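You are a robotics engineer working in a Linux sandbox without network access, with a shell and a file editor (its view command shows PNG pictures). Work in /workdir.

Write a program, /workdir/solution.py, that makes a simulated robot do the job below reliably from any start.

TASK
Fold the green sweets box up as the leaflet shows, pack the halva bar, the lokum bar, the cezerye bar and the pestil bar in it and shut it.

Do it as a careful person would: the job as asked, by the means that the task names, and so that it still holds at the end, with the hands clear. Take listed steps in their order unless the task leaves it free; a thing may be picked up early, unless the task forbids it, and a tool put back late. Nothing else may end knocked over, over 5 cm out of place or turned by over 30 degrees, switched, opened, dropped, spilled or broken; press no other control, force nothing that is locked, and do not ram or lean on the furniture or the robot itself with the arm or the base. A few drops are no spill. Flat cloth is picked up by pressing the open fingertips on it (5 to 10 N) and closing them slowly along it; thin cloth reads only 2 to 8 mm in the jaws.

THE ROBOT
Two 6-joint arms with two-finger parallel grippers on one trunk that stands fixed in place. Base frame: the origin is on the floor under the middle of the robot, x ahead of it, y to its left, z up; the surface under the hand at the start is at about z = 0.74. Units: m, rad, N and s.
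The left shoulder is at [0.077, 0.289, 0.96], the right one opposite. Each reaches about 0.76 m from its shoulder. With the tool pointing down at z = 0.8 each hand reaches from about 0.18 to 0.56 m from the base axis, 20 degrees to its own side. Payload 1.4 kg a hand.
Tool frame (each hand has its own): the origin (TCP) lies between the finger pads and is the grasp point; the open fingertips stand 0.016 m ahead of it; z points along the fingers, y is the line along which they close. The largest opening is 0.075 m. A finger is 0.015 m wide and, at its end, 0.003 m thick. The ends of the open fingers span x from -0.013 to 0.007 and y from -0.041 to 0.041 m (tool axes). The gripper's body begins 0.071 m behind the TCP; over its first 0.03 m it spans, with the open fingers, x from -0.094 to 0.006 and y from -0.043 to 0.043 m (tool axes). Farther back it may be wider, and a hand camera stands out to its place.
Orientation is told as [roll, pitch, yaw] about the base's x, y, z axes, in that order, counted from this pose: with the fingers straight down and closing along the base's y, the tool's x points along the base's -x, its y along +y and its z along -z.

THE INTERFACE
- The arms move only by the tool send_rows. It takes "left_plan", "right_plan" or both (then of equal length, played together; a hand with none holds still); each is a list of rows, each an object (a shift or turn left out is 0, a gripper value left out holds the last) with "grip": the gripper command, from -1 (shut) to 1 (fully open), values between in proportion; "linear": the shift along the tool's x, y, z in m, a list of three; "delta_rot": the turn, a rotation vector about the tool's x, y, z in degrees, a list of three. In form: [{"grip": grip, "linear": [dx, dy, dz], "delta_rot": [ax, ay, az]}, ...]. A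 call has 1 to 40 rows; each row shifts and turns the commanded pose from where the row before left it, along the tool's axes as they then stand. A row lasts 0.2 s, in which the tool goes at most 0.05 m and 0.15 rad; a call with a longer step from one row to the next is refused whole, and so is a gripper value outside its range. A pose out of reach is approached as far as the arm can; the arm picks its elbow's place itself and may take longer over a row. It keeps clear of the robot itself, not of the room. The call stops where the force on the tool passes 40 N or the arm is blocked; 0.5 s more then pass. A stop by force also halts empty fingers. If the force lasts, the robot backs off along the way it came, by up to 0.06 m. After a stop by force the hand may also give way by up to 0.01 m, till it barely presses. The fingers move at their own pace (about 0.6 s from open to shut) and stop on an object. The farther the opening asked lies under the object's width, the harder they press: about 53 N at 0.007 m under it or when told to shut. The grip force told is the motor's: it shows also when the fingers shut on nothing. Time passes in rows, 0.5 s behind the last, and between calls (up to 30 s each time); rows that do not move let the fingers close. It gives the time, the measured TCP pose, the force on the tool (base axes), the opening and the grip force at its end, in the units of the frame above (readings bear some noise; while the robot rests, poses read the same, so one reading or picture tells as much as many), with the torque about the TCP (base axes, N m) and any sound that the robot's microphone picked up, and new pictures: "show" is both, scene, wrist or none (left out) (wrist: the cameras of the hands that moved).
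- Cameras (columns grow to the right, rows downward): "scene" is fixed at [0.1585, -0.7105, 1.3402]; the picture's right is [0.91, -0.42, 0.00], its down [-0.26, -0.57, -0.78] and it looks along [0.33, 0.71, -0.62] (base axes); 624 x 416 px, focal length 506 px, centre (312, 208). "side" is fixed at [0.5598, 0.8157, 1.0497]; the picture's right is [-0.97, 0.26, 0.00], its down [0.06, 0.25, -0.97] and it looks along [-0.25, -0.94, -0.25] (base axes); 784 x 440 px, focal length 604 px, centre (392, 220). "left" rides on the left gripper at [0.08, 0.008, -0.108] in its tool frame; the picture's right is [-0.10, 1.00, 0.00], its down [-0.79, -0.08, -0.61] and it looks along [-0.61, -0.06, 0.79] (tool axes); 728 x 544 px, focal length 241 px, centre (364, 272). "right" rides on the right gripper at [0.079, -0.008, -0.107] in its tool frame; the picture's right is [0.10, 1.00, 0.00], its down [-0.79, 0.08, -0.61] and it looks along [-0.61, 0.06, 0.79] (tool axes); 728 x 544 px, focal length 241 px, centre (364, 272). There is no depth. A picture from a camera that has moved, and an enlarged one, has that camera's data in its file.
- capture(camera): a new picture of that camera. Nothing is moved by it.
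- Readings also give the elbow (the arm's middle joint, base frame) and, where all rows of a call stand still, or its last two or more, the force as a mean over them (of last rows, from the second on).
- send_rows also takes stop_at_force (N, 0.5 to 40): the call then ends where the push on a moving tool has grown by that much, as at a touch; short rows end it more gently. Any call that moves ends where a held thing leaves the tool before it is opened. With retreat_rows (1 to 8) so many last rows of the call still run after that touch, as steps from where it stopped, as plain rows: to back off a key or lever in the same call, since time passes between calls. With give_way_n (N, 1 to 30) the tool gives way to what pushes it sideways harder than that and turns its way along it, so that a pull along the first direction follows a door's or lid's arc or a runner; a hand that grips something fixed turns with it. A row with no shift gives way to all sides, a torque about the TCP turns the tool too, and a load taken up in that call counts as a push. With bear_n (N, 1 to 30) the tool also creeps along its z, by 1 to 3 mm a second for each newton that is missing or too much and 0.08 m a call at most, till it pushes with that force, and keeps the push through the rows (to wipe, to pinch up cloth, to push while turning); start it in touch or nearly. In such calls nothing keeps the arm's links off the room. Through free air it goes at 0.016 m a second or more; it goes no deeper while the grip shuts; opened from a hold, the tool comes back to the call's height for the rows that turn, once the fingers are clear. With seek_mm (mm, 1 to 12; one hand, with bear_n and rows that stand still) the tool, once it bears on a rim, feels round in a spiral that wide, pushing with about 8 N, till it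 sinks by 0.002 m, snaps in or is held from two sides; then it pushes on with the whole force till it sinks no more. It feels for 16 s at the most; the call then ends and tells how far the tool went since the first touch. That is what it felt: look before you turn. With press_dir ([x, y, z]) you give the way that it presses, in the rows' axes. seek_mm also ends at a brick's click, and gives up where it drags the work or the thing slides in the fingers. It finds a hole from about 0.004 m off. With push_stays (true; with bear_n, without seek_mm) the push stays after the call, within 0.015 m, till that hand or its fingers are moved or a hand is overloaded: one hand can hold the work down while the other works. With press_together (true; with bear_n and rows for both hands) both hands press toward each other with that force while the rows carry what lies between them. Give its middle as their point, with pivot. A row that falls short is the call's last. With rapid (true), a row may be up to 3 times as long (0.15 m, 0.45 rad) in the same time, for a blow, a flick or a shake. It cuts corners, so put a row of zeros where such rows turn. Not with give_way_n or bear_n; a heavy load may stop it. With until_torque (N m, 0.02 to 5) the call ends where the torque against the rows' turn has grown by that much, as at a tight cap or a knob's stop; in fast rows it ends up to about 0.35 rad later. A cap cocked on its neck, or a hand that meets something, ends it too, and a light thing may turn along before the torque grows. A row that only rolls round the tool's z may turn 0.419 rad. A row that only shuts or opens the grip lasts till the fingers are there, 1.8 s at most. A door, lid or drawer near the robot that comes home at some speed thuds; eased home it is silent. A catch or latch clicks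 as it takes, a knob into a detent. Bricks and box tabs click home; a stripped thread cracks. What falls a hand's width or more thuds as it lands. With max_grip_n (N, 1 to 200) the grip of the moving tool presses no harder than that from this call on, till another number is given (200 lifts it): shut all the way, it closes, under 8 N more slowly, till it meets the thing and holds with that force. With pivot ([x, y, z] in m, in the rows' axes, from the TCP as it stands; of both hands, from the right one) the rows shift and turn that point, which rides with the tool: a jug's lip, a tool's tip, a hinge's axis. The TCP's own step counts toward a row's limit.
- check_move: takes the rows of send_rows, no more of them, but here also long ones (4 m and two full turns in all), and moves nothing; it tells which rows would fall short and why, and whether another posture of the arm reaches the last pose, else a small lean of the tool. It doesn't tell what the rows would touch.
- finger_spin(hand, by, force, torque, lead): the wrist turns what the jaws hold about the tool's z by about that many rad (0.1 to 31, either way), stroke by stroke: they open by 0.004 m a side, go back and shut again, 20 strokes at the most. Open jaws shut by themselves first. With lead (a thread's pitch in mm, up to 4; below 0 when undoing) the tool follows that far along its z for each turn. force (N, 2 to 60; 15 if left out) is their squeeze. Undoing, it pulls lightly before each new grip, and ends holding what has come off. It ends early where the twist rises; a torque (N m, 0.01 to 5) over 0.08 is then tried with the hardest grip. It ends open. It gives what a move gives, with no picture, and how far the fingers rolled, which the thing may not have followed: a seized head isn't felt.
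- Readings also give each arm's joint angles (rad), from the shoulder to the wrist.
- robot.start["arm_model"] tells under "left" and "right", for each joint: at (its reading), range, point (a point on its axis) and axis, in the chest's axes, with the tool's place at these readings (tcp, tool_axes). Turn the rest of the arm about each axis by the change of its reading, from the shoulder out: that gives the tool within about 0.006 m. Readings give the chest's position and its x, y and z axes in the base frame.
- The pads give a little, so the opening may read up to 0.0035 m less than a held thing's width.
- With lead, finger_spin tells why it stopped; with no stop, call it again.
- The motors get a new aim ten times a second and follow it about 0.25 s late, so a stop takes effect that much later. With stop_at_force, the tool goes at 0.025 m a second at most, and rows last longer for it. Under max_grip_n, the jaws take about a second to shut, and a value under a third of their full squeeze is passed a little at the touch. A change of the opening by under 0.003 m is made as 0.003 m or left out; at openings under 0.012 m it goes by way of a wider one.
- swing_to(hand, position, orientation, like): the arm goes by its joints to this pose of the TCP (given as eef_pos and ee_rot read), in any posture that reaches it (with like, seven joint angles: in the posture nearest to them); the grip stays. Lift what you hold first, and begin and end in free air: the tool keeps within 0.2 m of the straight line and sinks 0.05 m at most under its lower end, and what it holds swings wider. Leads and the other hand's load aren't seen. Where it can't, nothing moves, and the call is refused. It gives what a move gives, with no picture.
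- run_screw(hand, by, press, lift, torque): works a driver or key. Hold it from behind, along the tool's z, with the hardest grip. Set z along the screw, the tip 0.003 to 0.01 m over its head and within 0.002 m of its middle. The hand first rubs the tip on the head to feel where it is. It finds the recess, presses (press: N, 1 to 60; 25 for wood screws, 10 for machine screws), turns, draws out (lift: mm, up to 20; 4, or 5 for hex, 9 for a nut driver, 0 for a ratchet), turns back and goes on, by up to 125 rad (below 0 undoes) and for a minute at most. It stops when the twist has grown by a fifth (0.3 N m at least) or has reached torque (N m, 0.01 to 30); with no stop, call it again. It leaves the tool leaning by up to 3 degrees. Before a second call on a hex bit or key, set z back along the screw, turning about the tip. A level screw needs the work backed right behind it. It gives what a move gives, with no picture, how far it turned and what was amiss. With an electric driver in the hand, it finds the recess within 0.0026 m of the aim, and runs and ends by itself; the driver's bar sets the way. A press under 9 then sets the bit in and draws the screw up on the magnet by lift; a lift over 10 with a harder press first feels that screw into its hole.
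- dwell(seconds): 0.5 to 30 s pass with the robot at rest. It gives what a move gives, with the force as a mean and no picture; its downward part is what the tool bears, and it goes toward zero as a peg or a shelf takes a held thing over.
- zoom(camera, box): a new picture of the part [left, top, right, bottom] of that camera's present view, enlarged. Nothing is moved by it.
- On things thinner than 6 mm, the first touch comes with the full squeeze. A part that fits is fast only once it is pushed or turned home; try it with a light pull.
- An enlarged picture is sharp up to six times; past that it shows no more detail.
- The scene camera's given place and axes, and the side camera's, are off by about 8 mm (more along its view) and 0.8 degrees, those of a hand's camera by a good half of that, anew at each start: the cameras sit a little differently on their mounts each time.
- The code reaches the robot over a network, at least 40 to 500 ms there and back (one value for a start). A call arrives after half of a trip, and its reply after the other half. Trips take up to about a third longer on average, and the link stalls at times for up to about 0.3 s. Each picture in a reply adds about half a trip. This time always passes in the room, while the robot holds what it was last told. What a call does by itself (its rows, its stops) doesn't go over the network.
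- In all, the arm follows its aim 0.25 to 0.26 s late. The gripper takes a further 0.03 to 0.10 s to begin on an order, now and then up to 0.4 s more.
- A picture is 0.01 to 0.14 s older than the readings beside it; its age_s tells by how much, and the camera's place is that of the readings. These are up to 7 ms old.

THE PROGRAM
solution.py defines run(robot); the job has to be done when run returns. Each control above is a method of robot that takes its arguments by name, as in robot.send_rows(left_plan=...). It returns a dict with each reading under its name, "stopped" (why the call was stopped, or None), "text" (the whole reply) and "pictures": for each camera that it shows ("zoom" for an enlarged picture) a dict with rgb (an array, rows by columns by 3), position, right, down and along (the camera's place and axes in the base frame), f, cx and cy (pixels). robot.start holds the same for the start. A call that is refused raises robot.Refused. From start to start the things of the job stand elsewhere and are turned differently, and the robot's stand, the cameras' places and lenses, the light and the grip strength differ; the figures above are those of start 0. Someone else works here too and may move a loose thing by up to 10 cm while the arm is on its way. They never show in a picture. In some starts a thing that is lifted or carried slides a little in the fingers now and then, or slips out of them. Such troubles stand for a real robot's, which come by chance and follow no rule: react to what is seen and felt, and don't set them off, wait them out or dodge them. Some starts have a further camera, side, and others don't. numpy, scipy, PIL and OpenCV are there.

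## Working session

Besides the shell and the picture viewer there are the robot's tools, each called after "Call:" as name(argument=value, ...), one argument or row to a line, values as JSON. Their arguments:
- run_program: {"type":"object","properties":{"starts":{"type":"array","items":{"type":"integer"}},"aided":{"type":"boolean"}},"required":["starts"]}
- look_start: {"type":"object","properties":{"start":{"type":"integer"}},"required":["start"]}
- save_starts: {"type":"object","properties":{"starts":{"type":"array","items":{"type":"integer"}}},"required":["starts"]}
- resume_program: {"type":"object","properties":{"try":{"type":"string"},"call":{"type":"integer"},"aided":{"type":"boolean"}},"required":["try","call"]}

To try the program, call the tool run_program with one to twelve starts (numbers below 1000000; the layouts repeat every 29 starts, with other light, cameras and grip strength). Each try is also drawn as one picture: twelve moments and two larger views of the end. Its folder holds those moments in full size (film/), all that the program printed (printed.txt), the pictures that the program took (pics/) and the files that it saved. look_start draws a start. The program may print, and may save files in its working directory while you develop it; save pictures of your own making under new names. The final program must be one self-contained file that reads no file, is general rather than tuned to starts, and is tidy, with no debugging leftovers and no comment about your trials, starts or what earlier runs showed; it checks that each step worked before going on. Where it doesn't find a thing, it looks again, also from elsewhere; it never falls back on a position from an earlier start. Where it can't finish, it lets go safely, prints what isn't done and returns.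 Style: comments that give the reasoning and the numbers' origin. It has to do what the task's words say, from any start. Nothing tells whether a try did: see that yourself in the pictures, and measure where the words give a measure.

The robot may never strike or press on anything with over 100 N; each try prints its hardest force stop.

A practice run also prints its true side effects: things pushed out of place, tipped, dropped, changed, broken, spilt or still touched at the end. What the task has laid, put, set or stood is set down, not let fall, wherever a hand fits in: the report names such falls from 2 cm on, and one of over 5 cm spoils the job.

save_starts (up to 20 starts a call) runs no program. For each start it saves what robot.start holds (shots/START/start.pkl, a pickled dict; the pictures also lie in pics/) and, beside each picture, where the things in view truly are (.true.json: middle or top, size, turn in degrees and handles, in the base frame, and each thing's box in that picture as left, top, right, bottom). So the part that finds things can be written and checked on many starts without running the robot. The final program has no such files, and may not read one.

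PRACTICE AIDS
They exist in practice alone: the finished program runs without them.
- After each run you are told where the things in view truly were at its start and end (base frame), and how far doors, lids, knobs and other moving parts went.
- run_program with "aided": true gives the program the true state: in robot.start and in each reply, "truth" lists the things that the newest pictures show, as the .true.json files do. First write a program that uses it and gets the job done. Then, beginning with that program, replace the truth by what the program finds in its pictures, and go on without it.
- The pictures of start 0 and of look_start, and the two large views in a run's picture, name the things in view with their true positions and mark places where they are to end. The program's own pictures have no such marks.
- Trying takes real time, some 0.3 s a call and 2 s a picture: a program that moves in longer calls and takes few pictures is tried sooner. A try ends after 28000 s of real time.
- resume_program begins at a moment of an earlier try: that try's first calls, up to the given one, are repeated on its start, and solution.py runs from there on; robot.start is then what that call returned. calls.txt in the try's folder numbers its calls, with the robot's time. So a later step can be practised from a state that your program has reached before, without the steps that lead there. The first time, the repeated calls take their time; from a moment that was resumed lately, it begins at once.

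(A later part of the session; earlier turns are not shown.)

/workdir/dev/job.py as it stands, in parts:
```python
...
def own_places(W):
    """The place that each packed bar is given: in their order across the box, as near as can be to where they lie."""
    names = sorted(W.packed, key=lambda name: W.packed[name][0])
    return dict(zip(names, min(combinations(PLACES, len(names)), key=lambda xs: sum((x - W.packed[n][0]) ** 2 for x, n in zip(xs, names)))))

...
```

```bash
cd /workdir && sed -i '/^from itertools import combinations$/d' dev/base.py && sed -i 's/min(combinations(PLACES/min(itertools.combinations(PLACES/' dev/job.py && cat dev/job.py
```

```text
# ---------------------------------------------------------------- doing a stroke
def observe(W, *tries):
    """Look with all cameras after a stroke. `tries` are the crease angles that it may have left, the likeliest first."""
    W.free.update(*tries)
    W.loosen(0.004, 1.5, [7 if any(n in t for t in tries) else 2 for n in HINGES])
    views = look(W, W.cameras, tries or ({},))
    # Under a lid that is nearly over, too little of the bars shows to tell their places.
    if W.box.ang['back'] + W.box.ang['lid'] < 135:
        for name, (x, _) in W.packed.items():
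            # A jolt may have sent a bar across the box.
            for shift in 0, 24, -24, 48, -48, 72, -72:
                if abs(x + shift) < 90 and seen_packed(W, views, name, x + shift):
                    break
    note('  now', mm(W.box.pos[:2], 0), round(W.box.yaw), ' '.join(f'{k} {v:.0f}' for k, v in W.box.ang.items() if abs(v) > 2), *[f'{n[0]}{p[1]:.0f}' for n, p in W.packed.items()])
    return views

def approach(W, stroke, spots=(), may_slide=True, **options):
    """Bring the hands to a stroke, look once more and go up to the card. Gives the hand, the variant and its steps."""
    h, i = get_ready(W, stroke, spots, may_slide)
    look_again(W, h)
    steps = stroke.steps(W.box, i)
    move(W, h, steps[:2], **options)
    settle(W, h, steps[1])
    return h, i, steps

def back_off(W, h):
    """Leave whatever the fingers touch: let it go, then up and back along them."""
    hand = W.hands[h]
    here = hand.key()
    if hand.load is NO_LOAD and hand.width > 0.002:
        here.opening = min(hand.width + 0.012, OPEN)
    else:
        here.opening = hand.opening
    for key in here.off(0), here.off(0.012 * UP), here.off(0.03 * UP - 0.02 * here.R[:, 2]):
        move(W, h, [key])

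def perform(W, stroke, spots=(), may_slide=True, **options):
    """Do a stroke, or as much of it as will go. Gives the last step that was reached."""
    h, _, steps = approach(W, stroke, spots, may_slide, **options)
    hand, part = W.hands[h], []
    for key, after in zip(steps[2:-2], steps[3:]):
        part.append(key)
        if key.least or after is steps[-2] or (key.into is None) != (after.into is None):
            if not (move if key.into is None else partial(drive, snaps=True))(W, h, part, **options) or hand.width < key.least:
                note('BAIL', mm(hand.width))
                p, R = hand.true()
                back_off(W, h)
                return min(part, key=lambda k: np.linalg.norm(k.p - p) + 0.1 * np.linalg.norm(k.R - R))
            part = []
    if not move(W, h, steps[-2:], **options):
        back_off(W, h)
    return steps[-1]

# ---------------------------------------------------------------- folding
def floor_spots(xs, ys):
    return [(x, y, 1.5) for y in ys for x in xs]
# Where the other hand may hold the box down.
MIDDLE = floor_spots((0, 35, -35), (0,)) + floor_spots((0,), (30, -30)) + floor_spots((60, -60), (20, -20))
REAR = floor_spots((0, 35, -35), (40, 55, 20))
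LID = floor_spots((0, 30, -30), (150, 170, 130))
WINGS = floor_spots((0, 30, -30), (185, 165))
RIM = [(x, -65, 46.4) for x in (0, 30, -30, 60, -60)]

# For each panel that starts flat on the table: points of its cut edge to lift it by, and the bearing of that edge.
EDGES = {'inner': ([(x, -159.9) for x in (0, 15, -15)], -90), 'flap': ([(x, 271) for x in (0, 30, -30, 55, -55)], 90)}
# For each panel that is folded by pushing: where to push, how far, where to hold, and the forces that carry and crush it.
BENDS = {'flap': ([(x, 262) for x in (0, 30, -30, 55, -55)], 130, LID, 4, 0)}
for t, s in SIDES:
    EDGES['side' + t] = [(s * 141.5, y) for y in (0, 25, -25, 45, -45)], 90 - 90 * s
    EDGES['wing' + t] = [(s * 129.1, y) for y in (185, 170, 200)], 90 - 90 * s
    BENDS['side' + t] = [(s * 131, 0)], 143, floor_spots((0, -s * 30, s * 25, -s * 60), (0, 12, -12)), 4, 24
    BENDS['wing' + t] = [(s * 120, y) for y in (185, 170, 200)], 160, WINGS, 4, 0
    BENDS['fear' + t] = [(s * 113, -110)], 158, MIDDLE, 0, 0
    BENDS['bear' + t] = [(s * 113, 105)], 158, MIDDLE, 0, 0

def lies_flat(W, name):
    """Whether a panel's edge is too low for a fingertip to get under it. One that won't come higher is tried all the same."""
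    stubborn = W.tries[name + ' edge'] >= 2 * (W.tries['front' if name == 'inner' else name] + 1)
    return name in EDGES and W.box.local(W.box.at(*EDGES[name][0][0], 0, name))[2] < (5.5 if stubborn else 7.2)

def scoop(W, name):
    """Lift the edge of a panel that lies flat, so that a fingertip can get under it."""
    # The front's cut edge is two creases away from the finger that presses, and these share the bend.
    shares, rise = ({'top': 0.55, 'inner': 0.45}, 64) if name == 'inner' else ({name: 1}, 52)
    perform(W, scoop_stroke(W.box, shares, name, *EDGES[name], rise), max_grip_n=16)
    observe(W, *[{n: W.box.ang[n] + share * kept for n, share in shares.items()} for kept in (17, 0, 8, 28)])

def bend_stroke(box, name):
    spots, peak, _, carry, crush = BENDS[name]
    there = [*np.linspace(box.ang[name], peak, int((peak - box.ang[name]) / 8) + 2), peak, peak]
    back = np.linspace(peak, keeps(peak) - 3, 4)[1:]
    return push_stroke(box, name, spots, *([{name: a} for a in part] for part in (there, back)), carry, crush)

def bend(W, name):
    """Fold a panel far past the right angle, so that it is near that when it has sprung back."""
    before, kept = W.box.ang[name], keeps(BENDS[name][1]) + 3 * (BENDS[name][4] > 0)
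    perform(W, bend_stroke(W.box, name), BENDS[name][2])
    def state(a):
        # A side that is crushed flat has its ears bent back by the panels that lie beside it.
        ears = [n for n in EARS if PANELS[n]['parent'] == name and W.box.ang[n] < 20]
        return {name: a, **{n: min(W.box.ang[n], np.interp(a, (79, 87), (0, -33))) for n in ears}}
    observe(W, *map(state, [kept, *np.arange(kept - 6, min(before, kept - 6) - 12, -13)]))

def straighten(W, name):
    """A crease keeps some degrees of the way it was last moved, so a side that was pushed outward is pinched upright once more."""
    perform(W, slide_stroke(W.box, np.zeros((1, 3)), name), max_grip_n=10)
    observe(W, {name: W.box.ang[name] + 4})

def raise_front(W):
    """Push the front wall upright by the inner wall, whose creases give a little meanwhile."""
    start = np.array([W.box.ang[n] for n in ROLL])
    def state(a):
        give = np.interp(a - start[0], (0, 12, 40, 92), (0, 11, 25, 36))
        return dict(zip(ROLL, (a, start[1] + 0.55 * give, start[2] + 0.45 * give)))
    there = [state(a) for a in (*np.linspace(start[0], max(24, start[0]), 7), *np.linspace(max(24, start[0]), 94, 11)[1:], 94)]
    back = [state(80), state(65), state(50), dict(zip(ROLL, (45, start[1] + 5, start[2])))]
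    perform(W, push_stroke(W.box, 'inner', [(x, -134) for x in (0, 20, -20)], there, back, 4.0, touching=ROLL), MIDDLE)
    observe(W, *[dict(zip(ROLL, (front, max(start[1], top), max(start[2], inner)))) for front in (38, 24, 10) for top, inner in ((38, 0), (14, 30))])

def curl(W):
    """Where the front wall has given way instead of the inner one, that is pushed over again, nearer to its edge."""
    start = [W.box.ang[n] for n in ROLL]
    there = [*np.linspace(start, (86, 14, 30), 7), *np.linspace((86, 14, 30), (90, 24, 64), 7)[1:], (90, 24, 64)]
    back = (80, 15, 45), (62, 10, 36), (45, 8, 32)
    perform(W, push_stroke(W.box, 'inner', [(x, -148) for x in (0, 20, -20)], *([dict(zip(ROLL, a)) for a in part] for part in (there, back)), touching=ROLL), REAR)
    observe(W, *[dict(zip(ROLL, a)) for a in ((48, 10, 34), (48, 35, 8), start)])

LOCKED = {'front': 89.3, 'top': 90.5, 'inner': 89, 'side+': 89.5, 'side-': 89.5, 'fear+': 90, 'fear-': 90}
SPRUNG = [dict(zip(ROLL, a)) for a in ((52, 25, 62), (52, 56, 50), (52, 55, 30), (46, 38, 15), (42, 33, 4))]
def roll(W):
    """Roll the inner wall over the front ears and press it down until its tabs click."""
    stroke, before = roll_stroke(W.box), W.clicks
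    h, i, _ = approach(W, stroke, REAR, max_grip_n=25)
    parts, caught = stroke.parts(W.box, i), False
    W.pin({'fear+': 89, 'fear-': 89})
    def do(*names):
        for name in names:
            for key in parts[name]:
                move(W, h, [key])
            note('  ', name, mm(W.hands[h].width))
    if drive(W, h, parts['push']):
        do('pinch')
        caught = W.hands[h].width > 0.005
    if not caught:
        back_off(W, h)
    elif W.hands[h].width > 0.0135:
        # The double wall is only 10 mm thick.
        do('unbend', 'leave')
    else:
        do('lean', 'press')
        # A hard pinch drags the tabs farther, a light one lets them sink sooner.
        for grip in 22, 14, 18:
            if W.clicks == before:
                for key in parts['drag']:
                    key.grip = grip
                do('drag', 'press')
        do('rise', 'leave')
    note('CLICKS', W.clicks - before)
    observe(W, *([LOCKED] + SPRUNG if W.clicks > before else SPRUNG + [LOCKED]))

def seat(W):
    """Press once more on a double wall that is rolled but has not clicked at both ends."""
    perform(W, seat_stroke(W.box))
    observe(W, LOCKED, *SPRUNG)

# ---------------------------------------------------------------- packing
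PLACES = (-60, -20, 20, 60)      # across the box: four bars of 32 mm leave 8 mm for each finger
ROW = 6                          # half-way between the tucked flap and the back ears

def own_places(W):
    """The place that each packed bar is given: in their order across the box, as near as can be to where they lie."""
    names = sorted(W.packed, key=lambda name: W.packed[name][0])
    return dict(zip(names, min(itertools.combinations(PLACES, len(names)), key=lambda xs: sum((x - W.packed[n][0]) ** 2 for x, n in zip(xs, names)))))

def free_places(W):
    return [x for x in PLACES if x not in own_places(W).values()]

def sort_bar(W, name, bar):
    """A bar that is seen with both ends between the walls is packed; any other is still to be fetched."""
    ends = W.box.local(bar[0] + np.outer((-1, 1), BAR[0] * bar[1][:, 0]))[:, :2]
    note('  laid', np.round(ends).tolist())
    # The floor reaches from the double wall at -58 mm to the back wall's crease at 67 mm.
    if np.all(np.abs(ends - (0, 6)) < (90, 65)):
        W.packed[name] = ends.mean(0)
    else:
        W.packed.pop(name, None)
        W.things[name] = bar

def seek(W, name):
    """Find a bar anew, from where the hands are or from above."""
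    for place in None, (28, 0.3, 0.3), (0, 0.3, 0.3), (0, 0.27, 0.15):
        if place:
            overview(W, *place)
        find_bars(W, observe(W), [name])
        if name in W.things:
            return sort_bar(W, name, W.things.pop(name))
    raise Trouble(f'the {name} bar was not found')

def picks(W, name, bar):
    """For each hand the ease of all variants of taking a bar, and the jaws' opening for it."""
    # Wide jaws forgive more; narrow ones fit in where the bar lies close to something.
    for opening in 0.068, 0.044:
        pick = pick_stroke(W.box, name, bar, opening)
        pick.failed = W.tried
        limit = {h: np.zeros(len(pick.cost)) for h in HANDS}
        for worth, h, i in sum((pick.rate(W, h, W.box, most=400) for h in HANDS), []):
            limit[h][i] = worth + pick.cost[i]
        if max(map(max, limit.values())) > 0.3:
            break
    return limit, opening

def rated(W, put, limit):
    """The worth of the best variant that suits both a pick and a put, with its hand and number."""
    put.limit = limit
    return pair(W, put, W.box, ())[:3]

def halfway(W, name, limit, put):
    """A put on a free part of the table from which a bar can be taken on to the box, and the worth of the harder move."""
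    bar, best = W.things[name][0], (-9, None)
    others = [b for n, b in W.things.items() if n != name] + [block(W.box.at(0, 100), (0.13, 0.172, 0.05), W.box.R)]
    spots = bar + RNG.normal(0, 0.09, (400, 3)) * [1, 1, 0] + [0.7 * (0.38 - bar[0]), 0, 0]
    free = np.min([block_gap(spots, 0, b) for b in others], 0) > 0.07
    for spot in [p for p in spots[free] if cv2.pointPolygonTest(W.table, p[:2].tolist(), False) > 0][:25]:
        yaw = RNG.uniform(-90, 90)
        first = put_stroke(W.box, W.box.local(spot), yaw - W.box.yaw - 90)
        worth = rated(W, first, limit)[0]
        if worth > best[0]:
            worth = min(worth, rated(W, put, picks(W, name, block(spot, BAR, Rz(yaw)))[0])[0])
            best = max(best, (worth, first), key=lambda o: o[0])
        if best[0] > 0.5:
            break
    return best

def pack(W, name):
    """Take a bar to a free place in the box, or to a place on the table from which that is easier."""
    if name not in W.things:
        seek(W, name)
    if name in W.packed:
        return
    limit, opening = picks(W, name, W.things[name])
    puts = {x: put_stroke(W.box, (x, ROW, 11)) for x in free_places(W)}
    # Far places are filled first, while there is still a choice.
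    x = max(puts, key=lambda x: min(rated(W, puts[x], limit)[0], 0.6) + W.box.at(x, 0)[0])
    put = puts[x]
    worth, h, i, _ = choose(W, put)
    if worth < 0.25:
        better, first = halfway(W, name, limit, put)
        if better > worth + 0.15:
            x, put, (worth, h, i) = None, first, rated(W, first, limit)
    if h is None:
        make_room(W, name)
        raise Trouble(f'the {name} bar is out of reach')
    note('PACK', name, x, h, BAR_SIDE[i], BAR_ASKEW[i], BAR_TILT[i], opening)
    let_go(W, other(h))
    park(W, other(h), sweep(W, h, put.steps(W.box, i)))
    carry(W, h, i, name, opening, put)
    check_bar(W, name, W.hands[h].tip(), x)

def make_room(W, name):
    """Slide the box away from a bar."""
    outline = W.box.frames()
    outline = outline[1][E_PANEL] + apply(outline[0][E_PANEL], E_POINT) - W.box.pos
    def gap(d):
        return min(block_gap(W.box.pos + [*d[:2], 0] + outline @ Rz(d[2]).T, 0, tall(W.things[name])).min(), 0.1) - 0.2 * np.hypot(*d[:2])
    for d in sorted(RNG.normal(0, 1, (60, 3)) * [0.04, 0.06, 20], key=gap, reverse=True):
        if slide_path(W, d) is not None and pair(W, slide_stroke(W.box, slide_path(W, d)), W.box, ())[0] > 0.4:
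            return slide(W, d)

def carry(W, h, i, name, opening, put):
    """Pick a bar up and set it down by the stroke `put`; if there is no way to that, it goes back where it was."""
    hand, bar = W.hands[h], W.things[name]
    top = pick_stroke(W.box, name, bar, opening).steps(W.box, i)[0]
    travel(W, h, (top.p, top.R), opening)
    # The bar is taken as the hand's own camera sees it, and only if it is still there.
    seen, match = find_bar(name, snap(W, [h]), bar[0][:2], (0.05, 0.05), taken_by(W, name))
    turn = (np.degrees(lg(seen[1] @ bar[1].T)[2]) + 90) % 180 - 90
    note('  near', mm(seen[0] - bar[0], 0), round(turn), round(float(match), 2))
    if match < 0.42 or np.linalg.norm(seen[0] - bar[0]) > 0.03 or abs(turn) > 20:
        del W.things[name]
        if match > 0.6:
            sort_bar(W, name, seen)
        raise Trouble(f'the {name} bar has moved')
    W.things[name] = block(seen[0], BAR, Rz(turn) @ bar[1])
    pick = pick_stroke(W.box, name, W.things[name], opening).steps(W.box, i)
    W.tried.append((h, top.R))
    balls, _, radii = shape_of(W, h, pick[1:3])
    if clearance(balls, radii, panel_blocks(W.box), table=False).min() < 0:
        raise Trouble(f'the {name} bar lies too near the box for this grip')
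    del W.things[name]
    for key in pick[1:3]:
        if not lower(W, h, key):
            # Pressed on, the soft arm would be a loaded spring, and strike the table when the finger slips off.
            move(W, h, pick[:1])
            raise Trouble('a finger has come down on something')
    # Sweets keep a dent from about 7 N on.
    W.play({}, {h: 0.0}, rest=8, max_grip_n=6)
    note('  grip', mm(hand.width), W.last[h + '_grip_force'])
    def put_back():
        travel(W, h, (pick[-1].p, pick[-1].R), hand.width)
        lower(W, h, pick[4])
        set_down(W, h, pick[3], pick[2:0:-1])
    def keep_hold(went=True):
        # A bar reads 32 mm across, or 19 mm if it has come to stand on its edge.
        if not (went and 0.014 < hand.width < 0.037):
            hand.load = NO_LOAD
            back_off(W, h)
            raise Trouble(f'the {name} bar is not in the jaws')
    keep_hold()
    # Slowly at first: a bar sets itself straight in the jaws as it leaves the table, and under a light grip they are slow to follow.
    keep_hold(move(W, h, pick[4:5], step=0.0015) and move(W, h, pick[5:]))
    hand.load = np.c_[GRASP + np.outer(np.array([-0.03, 0, 0.03]) - BAR_ALONG[i], BAR_AXES[i][0]), [0.021] * 3]
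    try:
        top = put.steps(W.box, i)[0]
        travel(W, h, (top.p, top.R), hand.width)
        look_again(W, h)
    except Trouble:
        keep_hold(not W.slipped)
        put_back()
        raise
    note('  grip', mm(hand.width), W.last[h + '_grip_force'])
    steps = put.steps(W.box, i)
    keep_hold(move(W, h, steps[1:3]))
    settle(W, h, steps[2])
    keep_hold()
    if not lower(W, h, steps[3]) and W.packed and W.tries[name] < 4:
        keep_hold(move(W, h, steps[2::-1]))
        put_back()
        raise Trouble(f'the {name} bar has come down on something')
    set_down(W, h, steps[4], steps[5:])

def lower(W, h, key):
    """Go down to a key. False if the hand stays higher than its joints' friction can account for."""
    hand = W.hands[h]
    move(W, h, [key])
    settle(W, h, key)
    return hand.true()[0][2] - hand.true(hand.aim)[0][2] < 0.0085

def set_down(W, h, down, away):
    """The jaws open only when the bar bears on the floor with 2 N."""
    move(W, h, [down.plus(-2 * UP)])
    W.hands[h].load = NO_LOAD
    W.play({}, {h: away[0].opening})
    move(W, h, away[1:])

def check_bar(W, name, near, x):
    """See where a bar has come to lie: at its place `x` in the box, if it was to go there, or somewhere `near` a point."""
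    views = observe(W)
    if x is None or not seen_packed(W, views, name, x):
        bar, match = find_bar(name, views, near[:2], (0.06, 0.06), taken_by(W, name))
        note('  match', round(float(match), 2))
        if match > 0.42:
            sort_bar(W, name, bar)

def in_the_way(W, name):
    """Whether another bar, the flap or a wing would land on a packed bar. The last two need the floor up to -53 mm
    and from 88 mm to each side."""
    (x, y), (length, width, _) = W.packed[name], 2000 * BAR
    return y - length / 2 < -49 or abs(x) + width / 2 > 87 or any(abs(x - place) < width for place in free_places(W))

def nudge(W, name):
    """Drag a packed bar back to its place."""
    place = np.array([own_places(W)[name], ROW])
    perform(W, nudge_stroke(W.box, W.packed[name], place))
    W.packed[name] = place
    observe(W)

# ---------------------------------------------------------------- shutting
def lift_lid(W):
    perform(W, lift_stroke(W.box, 78), RIM, max_grip_n=8)
    observe(W, *[{'back': back, 'lid': lid} for back, lid in ((19, 8), (29, 5), (10, 7), (0, 0))])

def raise_stroke(box):
    total = box.ang['back'] + box.ang['lid']
    there = [lid_over(box, t) for t in np.linspace(total, 135, int((135 - total) / 8) + 2)]
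    back = [{'back': b, 'lid': l} for b, l in ((80, 38), (66, 30), (54, 22), (45, 16))]
    return push_stroke(box, 'lid', [(x, 220) for x in (0, 25, -25)], there, back, touching=('flap',))

def raise_lid(W):
    """Pushed over from behind, the lid stays steep enough for a finger to reach its middle."""
    perform(W, raise_stroke(W.box), RIM)
    observe(W, *[{'back': back, 'lid': lid} for back, lid in ((47, 20), (47, 8), (35, 12), (24, 8), (14, 7))])

LAST_DEGREES = (146, 151, *TUCKING[3:], 170, 173, 176, 180)
def shut_stroke(box):
    total = box.ang['back'] + box.ang['lid']
    totals = [*np.linspace(total, 140, int(abs(140 - total) / 8) + 2), *LAST_DEGREES]
    stroke = push_stroke(box, 'lid', [(x, 168) for x in (0, 25, -25)], [lid_over(box, t) for t in totals], [])
    stroke.held, stroke.helper = stroke.held - len(LAST_DEGREES), tuck_stroke(box)
    return stroke

def tuck(W, h, lid, flap):
    """Hand h brings the lid down through the steps `lid` while the other one goes through `flap`."""
    hand, g = W.hands[h], other(h)
    def lid_against(total, force, most=7):
        # The finger on the lid takes the other's push, and presses enough for friction to carry that.
        key = lid[total].plus(-force * (W.box.R[:, 1] + 0.7 * UP))
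        key.into = lid[total].into
        drive(W, h, [key], most, keep=True)
    drive(W, h, [lid[151], lid[155]])
    for key in flap[:2]:
        move(W, g, [key])
        settle(W, g, key)
    for total, key in zip(TUCKING, flap[2:]):
        move(W, g, [key])
        # A flap that has landed on the wall buckles from about 9 N.
        lid_against(total, key.push[:3] @ W.box.R[:, 1], 5)
    W.loosen(0.008, 3)
    observe(W, *[{'back': 90, 'lid': l, 'flap': f} for l, f in ((76, 118), (74, 95), (74, 70), (62, 118), (45, 70))]); peek(W)
    if W.box.ang['flap'] < 98:
        # Going on would press the flap flat.
        move(W, g, flap[-4:])
        raise Trouble('the flap has missed the box')
    if np.linalg.norm(hand.extra) > 2.7:
        # The wings catch on the sides, and take about 8 N to get in; until then the flap has to be held.
        note('  caught', np.round(hand.extra, 1))
        lid_against(173, key.push[:3] @ W.box.R[:, 1], 11)
    note('  tucked lag', mm(W.box.R.T @ (lid[167].p + lid[167].R @ TIP - hand.tip()), 0), np.round(hand.push[:3], 1))
    for total, key in zip((170, 173, 176, 180), flap[-4:]):
        lid_against(total, 0)
        move(W, g, [key])

SHUT = {'back': 88, 'lid': 91, 'flap': 88}
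def shut(W):
    """One hand pushes the lid over and down. The other holds the box at first, and then tucks the flap in."""
    stroke, was = shut_stroke(W.box), dict(W.box.ang)
    h, i, steps = approach(W, stroke, RIM)
    hand, g, n = W.hands[h], other(h), len(steps) - 2 - len(LAST_DEGREES)
    try:
        if not drive(W, h, steps[2:n + 1]):
            raise Trouble('the lid got away')
        W.box = W.box.with_(steps[n].box.ang)
        let_go(W, g)
        for _, _, k in stroke.helper.rate(W, g, W.box, mate=sweep(W, h, steps[n:-5]))[:40:8]:
            first = stroke.helper.steps(W.box, k)[0]
            way = find_way(W, g, (first.p, first.R), 0.0)
            if way is not None:
                break
        else:
            raise Trouble('no way to the flap')
        note('TUCK', k)
        follow_way(W, g, way, 0.0)
        W.loosen(0.008, 3)
        observe(W, {'back': 90, 'lid': 54, 'flap': was['flap']}, {'back': 84, 'lid': 54})
        # The finger lies on the lid, so whatever gap the two seem to have is an error that stays.
        p, R = hand.true()
        gap = ((p + SHUT_EDGES @ R.T - W.box.at(0, 170, -1.5, 'lid')) @ normal(W.box, 'lid')).min()
        note('MISS', mm(gap))
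        lid = dict(zip(LAST_DEGREES, stroke.steps(W.box, i)[n:]))
        for key in lid.values():
            key.p = key.p - np.clip(gap, -0.006, 0.006) * key.into
        tuck(W, h, lid, tuck_stroke(W.box).steps(W.box, k))
        down = hand.key().off(0, 0.0)
        move(W, h, [down.plus(-f * UP) for f in (3, 6, 6, 6, 3, 1)])
        move(W, h, [down.off(z * UP) for z in (0.004, 0.008, 0.015, 0.035)])
        # The flap can't be seen in the box, but only there does it keep the lid from rising with the finger.
        W.loosen(0.008, 3)
        observe(W, SHUT, {'back': 90, 'lid': 58, 'flap': 50}, {'back': 88, 'lid': 44, 'flap': was['flap']}); peek(W)
        if W.box.ang['back'] + W.box.ang['lid'] < 160:
            raise Trouble('the lid does not stay shut')
        move(W, h, [down.off(0.07 * UP)])
    except Trouble as trouble:
        note('TROUBLE', trouble)
        let_go(W, g)
        # The finger gives way to the lid as it springs back.
        move(W, h, [key.off(0) for key in steps[n:n - 7:-1]])
        back_off(W, h)
    W.loosen(0.01, 4)
    observe(W, SHUT, *[{'back': b, 'lid': l, 'flap': f} for b, l, f in ((55, 54, was['flap']), (75, 58, 50), (52, 36, was['flap']), (88, 70, was['flap']), (47, 20, was['flap']))])

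def rebend_flap(W):
    """A flap that has been pressed flat is too stiff to be tucked in."""
    was = [W.box.ang[n] for n in LID_CREASES]
    perform(W, rebend_stroke(W.box), max_grip_n=30)
    observe(W, *[dict(zip(LID_CREASES, a)) for a in ((24, 12, 72), (33, 18, 72), (14, 8, 72), (24, 12, 45), was)])

def press_lid(W):
    """A lid that has risen again is pressed down until its flap meets the floor."""
    there = [{'lid': a} for a in np.linspace(W.box.ang['lid'], 182 - W.box.ang['back'], 5)]
    perform(W, push_stroke(W.box, 'lid', [(x, 200) for x in (0, 30, -30)], there, there[-1:], crush=5, touching=NAMES))
    observe(W, {'back': SHUT['back'], 'lid': SHUT['lid']}, {})

# ---------------------------------------------------------------- the job
def next_step(W):
    """The first thing that is still to be done, in the leaflet's order: its name and how to do it. None at the end."""
    box, angle = W.box, W.box.ang
    def short(name, wanted):
        """A crease that won't keep its angle after two tries is left at a little less."""
        return angle[name] < wanted - 2 * max(W.tries[name] - 1, 0)
    def fold(name):
        return (name + ' edge', partial(scoop, W, name)) if lies_flat(W, name) else (name, partial(bend, W, name))
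    def ease_of(name):
        lifted = box.with_({name: max(angle[name], 14)})
        return pair(W, bend_stroke(lifted, name), lifted, MIDDLE)[0] + 0.3 * (not lies_flat(W, name))
    if min(angle['front'], (angle['top'] + angle['inner']) / 2) < 80:
        # Once its ears are in, a side can't be pushed past upright any more.
        sides = ['side' + t for t, _ in SIDES if short('side' + t, 81 if max(angle['fear' + t], angle['bear' + t]) < 40 else 60)]
        if sides:
            return fold(max(sides, key=ease_of) if len(sides) > 1 else sides[0])
        # An ear that stands out by more than 6 degrees jams the wall that has to rise past it.
        for name in EARS:
            if name in W.free and short(name, 84) or W.tries[name] == 0:
                return fold(name)
        for name in 'side+', 'side-':
            if angle[name] < 80 and W.tries[name + ' upright'] <= W.tries['roll'] // 2 + W.tries['curl']:
                return name + ' upright', partial(straighten, W, name)
        if lies_flat(W, 'inner'):
            return fold('inner')
        if short('front', 28):
            return 'front', partial(raise_front, W)
        # The inner wall rolls over, rather than the front wall in, only if its creases have been broken in.
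        return ('curl', partial(curl, W)) if angle['top'] + angle['inner'] < 32 and W.tries['curl'] < 2 else ('roll', partial(roll, W))
    if (W.clicks < 2 or angle['top'] < 81) and W.tries['seat'] < 2:
        return 'seat', partial(seat, W)
    W.pin(LOCKED)
    over = angle['back'] + angle['lid']
    for name, wanted in ('bear+', 85), ('bear-', 85), ('flap', 55), ('wing+', 85), ('wing-', 85):
        if (over < 12 or not W.packed) and short(name, wanted):
            return fold(name)
    for name in BARS:
        if name not in W.packed:
            return name, partial(pack, W, name)
        # Bars may slide while the lid is worked, so this is checked to the last.
        if over < 160 and in_the_way(W, name) and W.tries[name + ' back'] < 3 + W.tries['shut']:
            return name + ' back', partial(nudge, W, name)
    if over < 12:
        return 'lift', partial(lift_lid, W)
    if over < 50:
        return 'raise', partial(raise_lid, W)
    if over < 160:
        # The flap is bent anew if it looks flattened, and after every other failure in any case.
        due = W.tries['shut'] - 2 * W.tries['flap again'] + (angle['flap'] < 60) + (angle['flap'] < 45) >= 2
        return ('flap again', partial(rebend_flap, W)) if due else ('shut', partial(shut, W))
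    W.pin({'flap': 268 - over})
    return ('press', partial(press_lid, W)) if over < (177 if W.tries['press'] < 2 else 173) else None

def clear_hands(W):
    """Take both hands off the box and back; one that is hemmed in waits for the other."""
    waiting = list(HANDS)
    for h in HANDS:
        let_go(W, h)
    for turn in range(4):
        for h in waiting[:]:
            try:
                if turn > 1:
                    back_off(W, h)
                park(W, h, slope=6 if turn < 3 else 2)
                waiting.remove(h)
            except Trouble:
                pass

MOST_TRIES = 9
def work(W):
    """Do step after step until the pictures show the job done."""
    step, tried = next_step(W), defaultdict(list)
    while step:
        name, action = step
        if W.tries[name] == MOST_TRIES:
            raise Trouble(f'the step "{name}" has failed again and again')
        W.tried = tried[name]
        W.tries[name] += 1
        begun(W, name)
        try:
            action()
        except Trouble as trouble:
            note('TROUBLE', trouble)
            clear_hands(W)
            W.loosen(0.006, 2, 5)
            observe(W)
        step = next_step(W)

def left_to_do(W):
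    folded = min(W.box.ang[n] for n in ROLL) > 75
    return ['fold the box'] * (not folded) + [f'pack the {name} bar' for name in BARS if name not in W.packed] + ['shut the lid']

def run(robot):
    W = World(robot)
    try:
        survey(W)
        work(W)
        print('The box is folded, packed and shut.')
    except (Trouble, robot.Refused) as trouble:
        print(f'Stopped: {trouble}. Not done: {", ".join(left_to_do(W))}.')
    finally:
        clear_hands(W)
```

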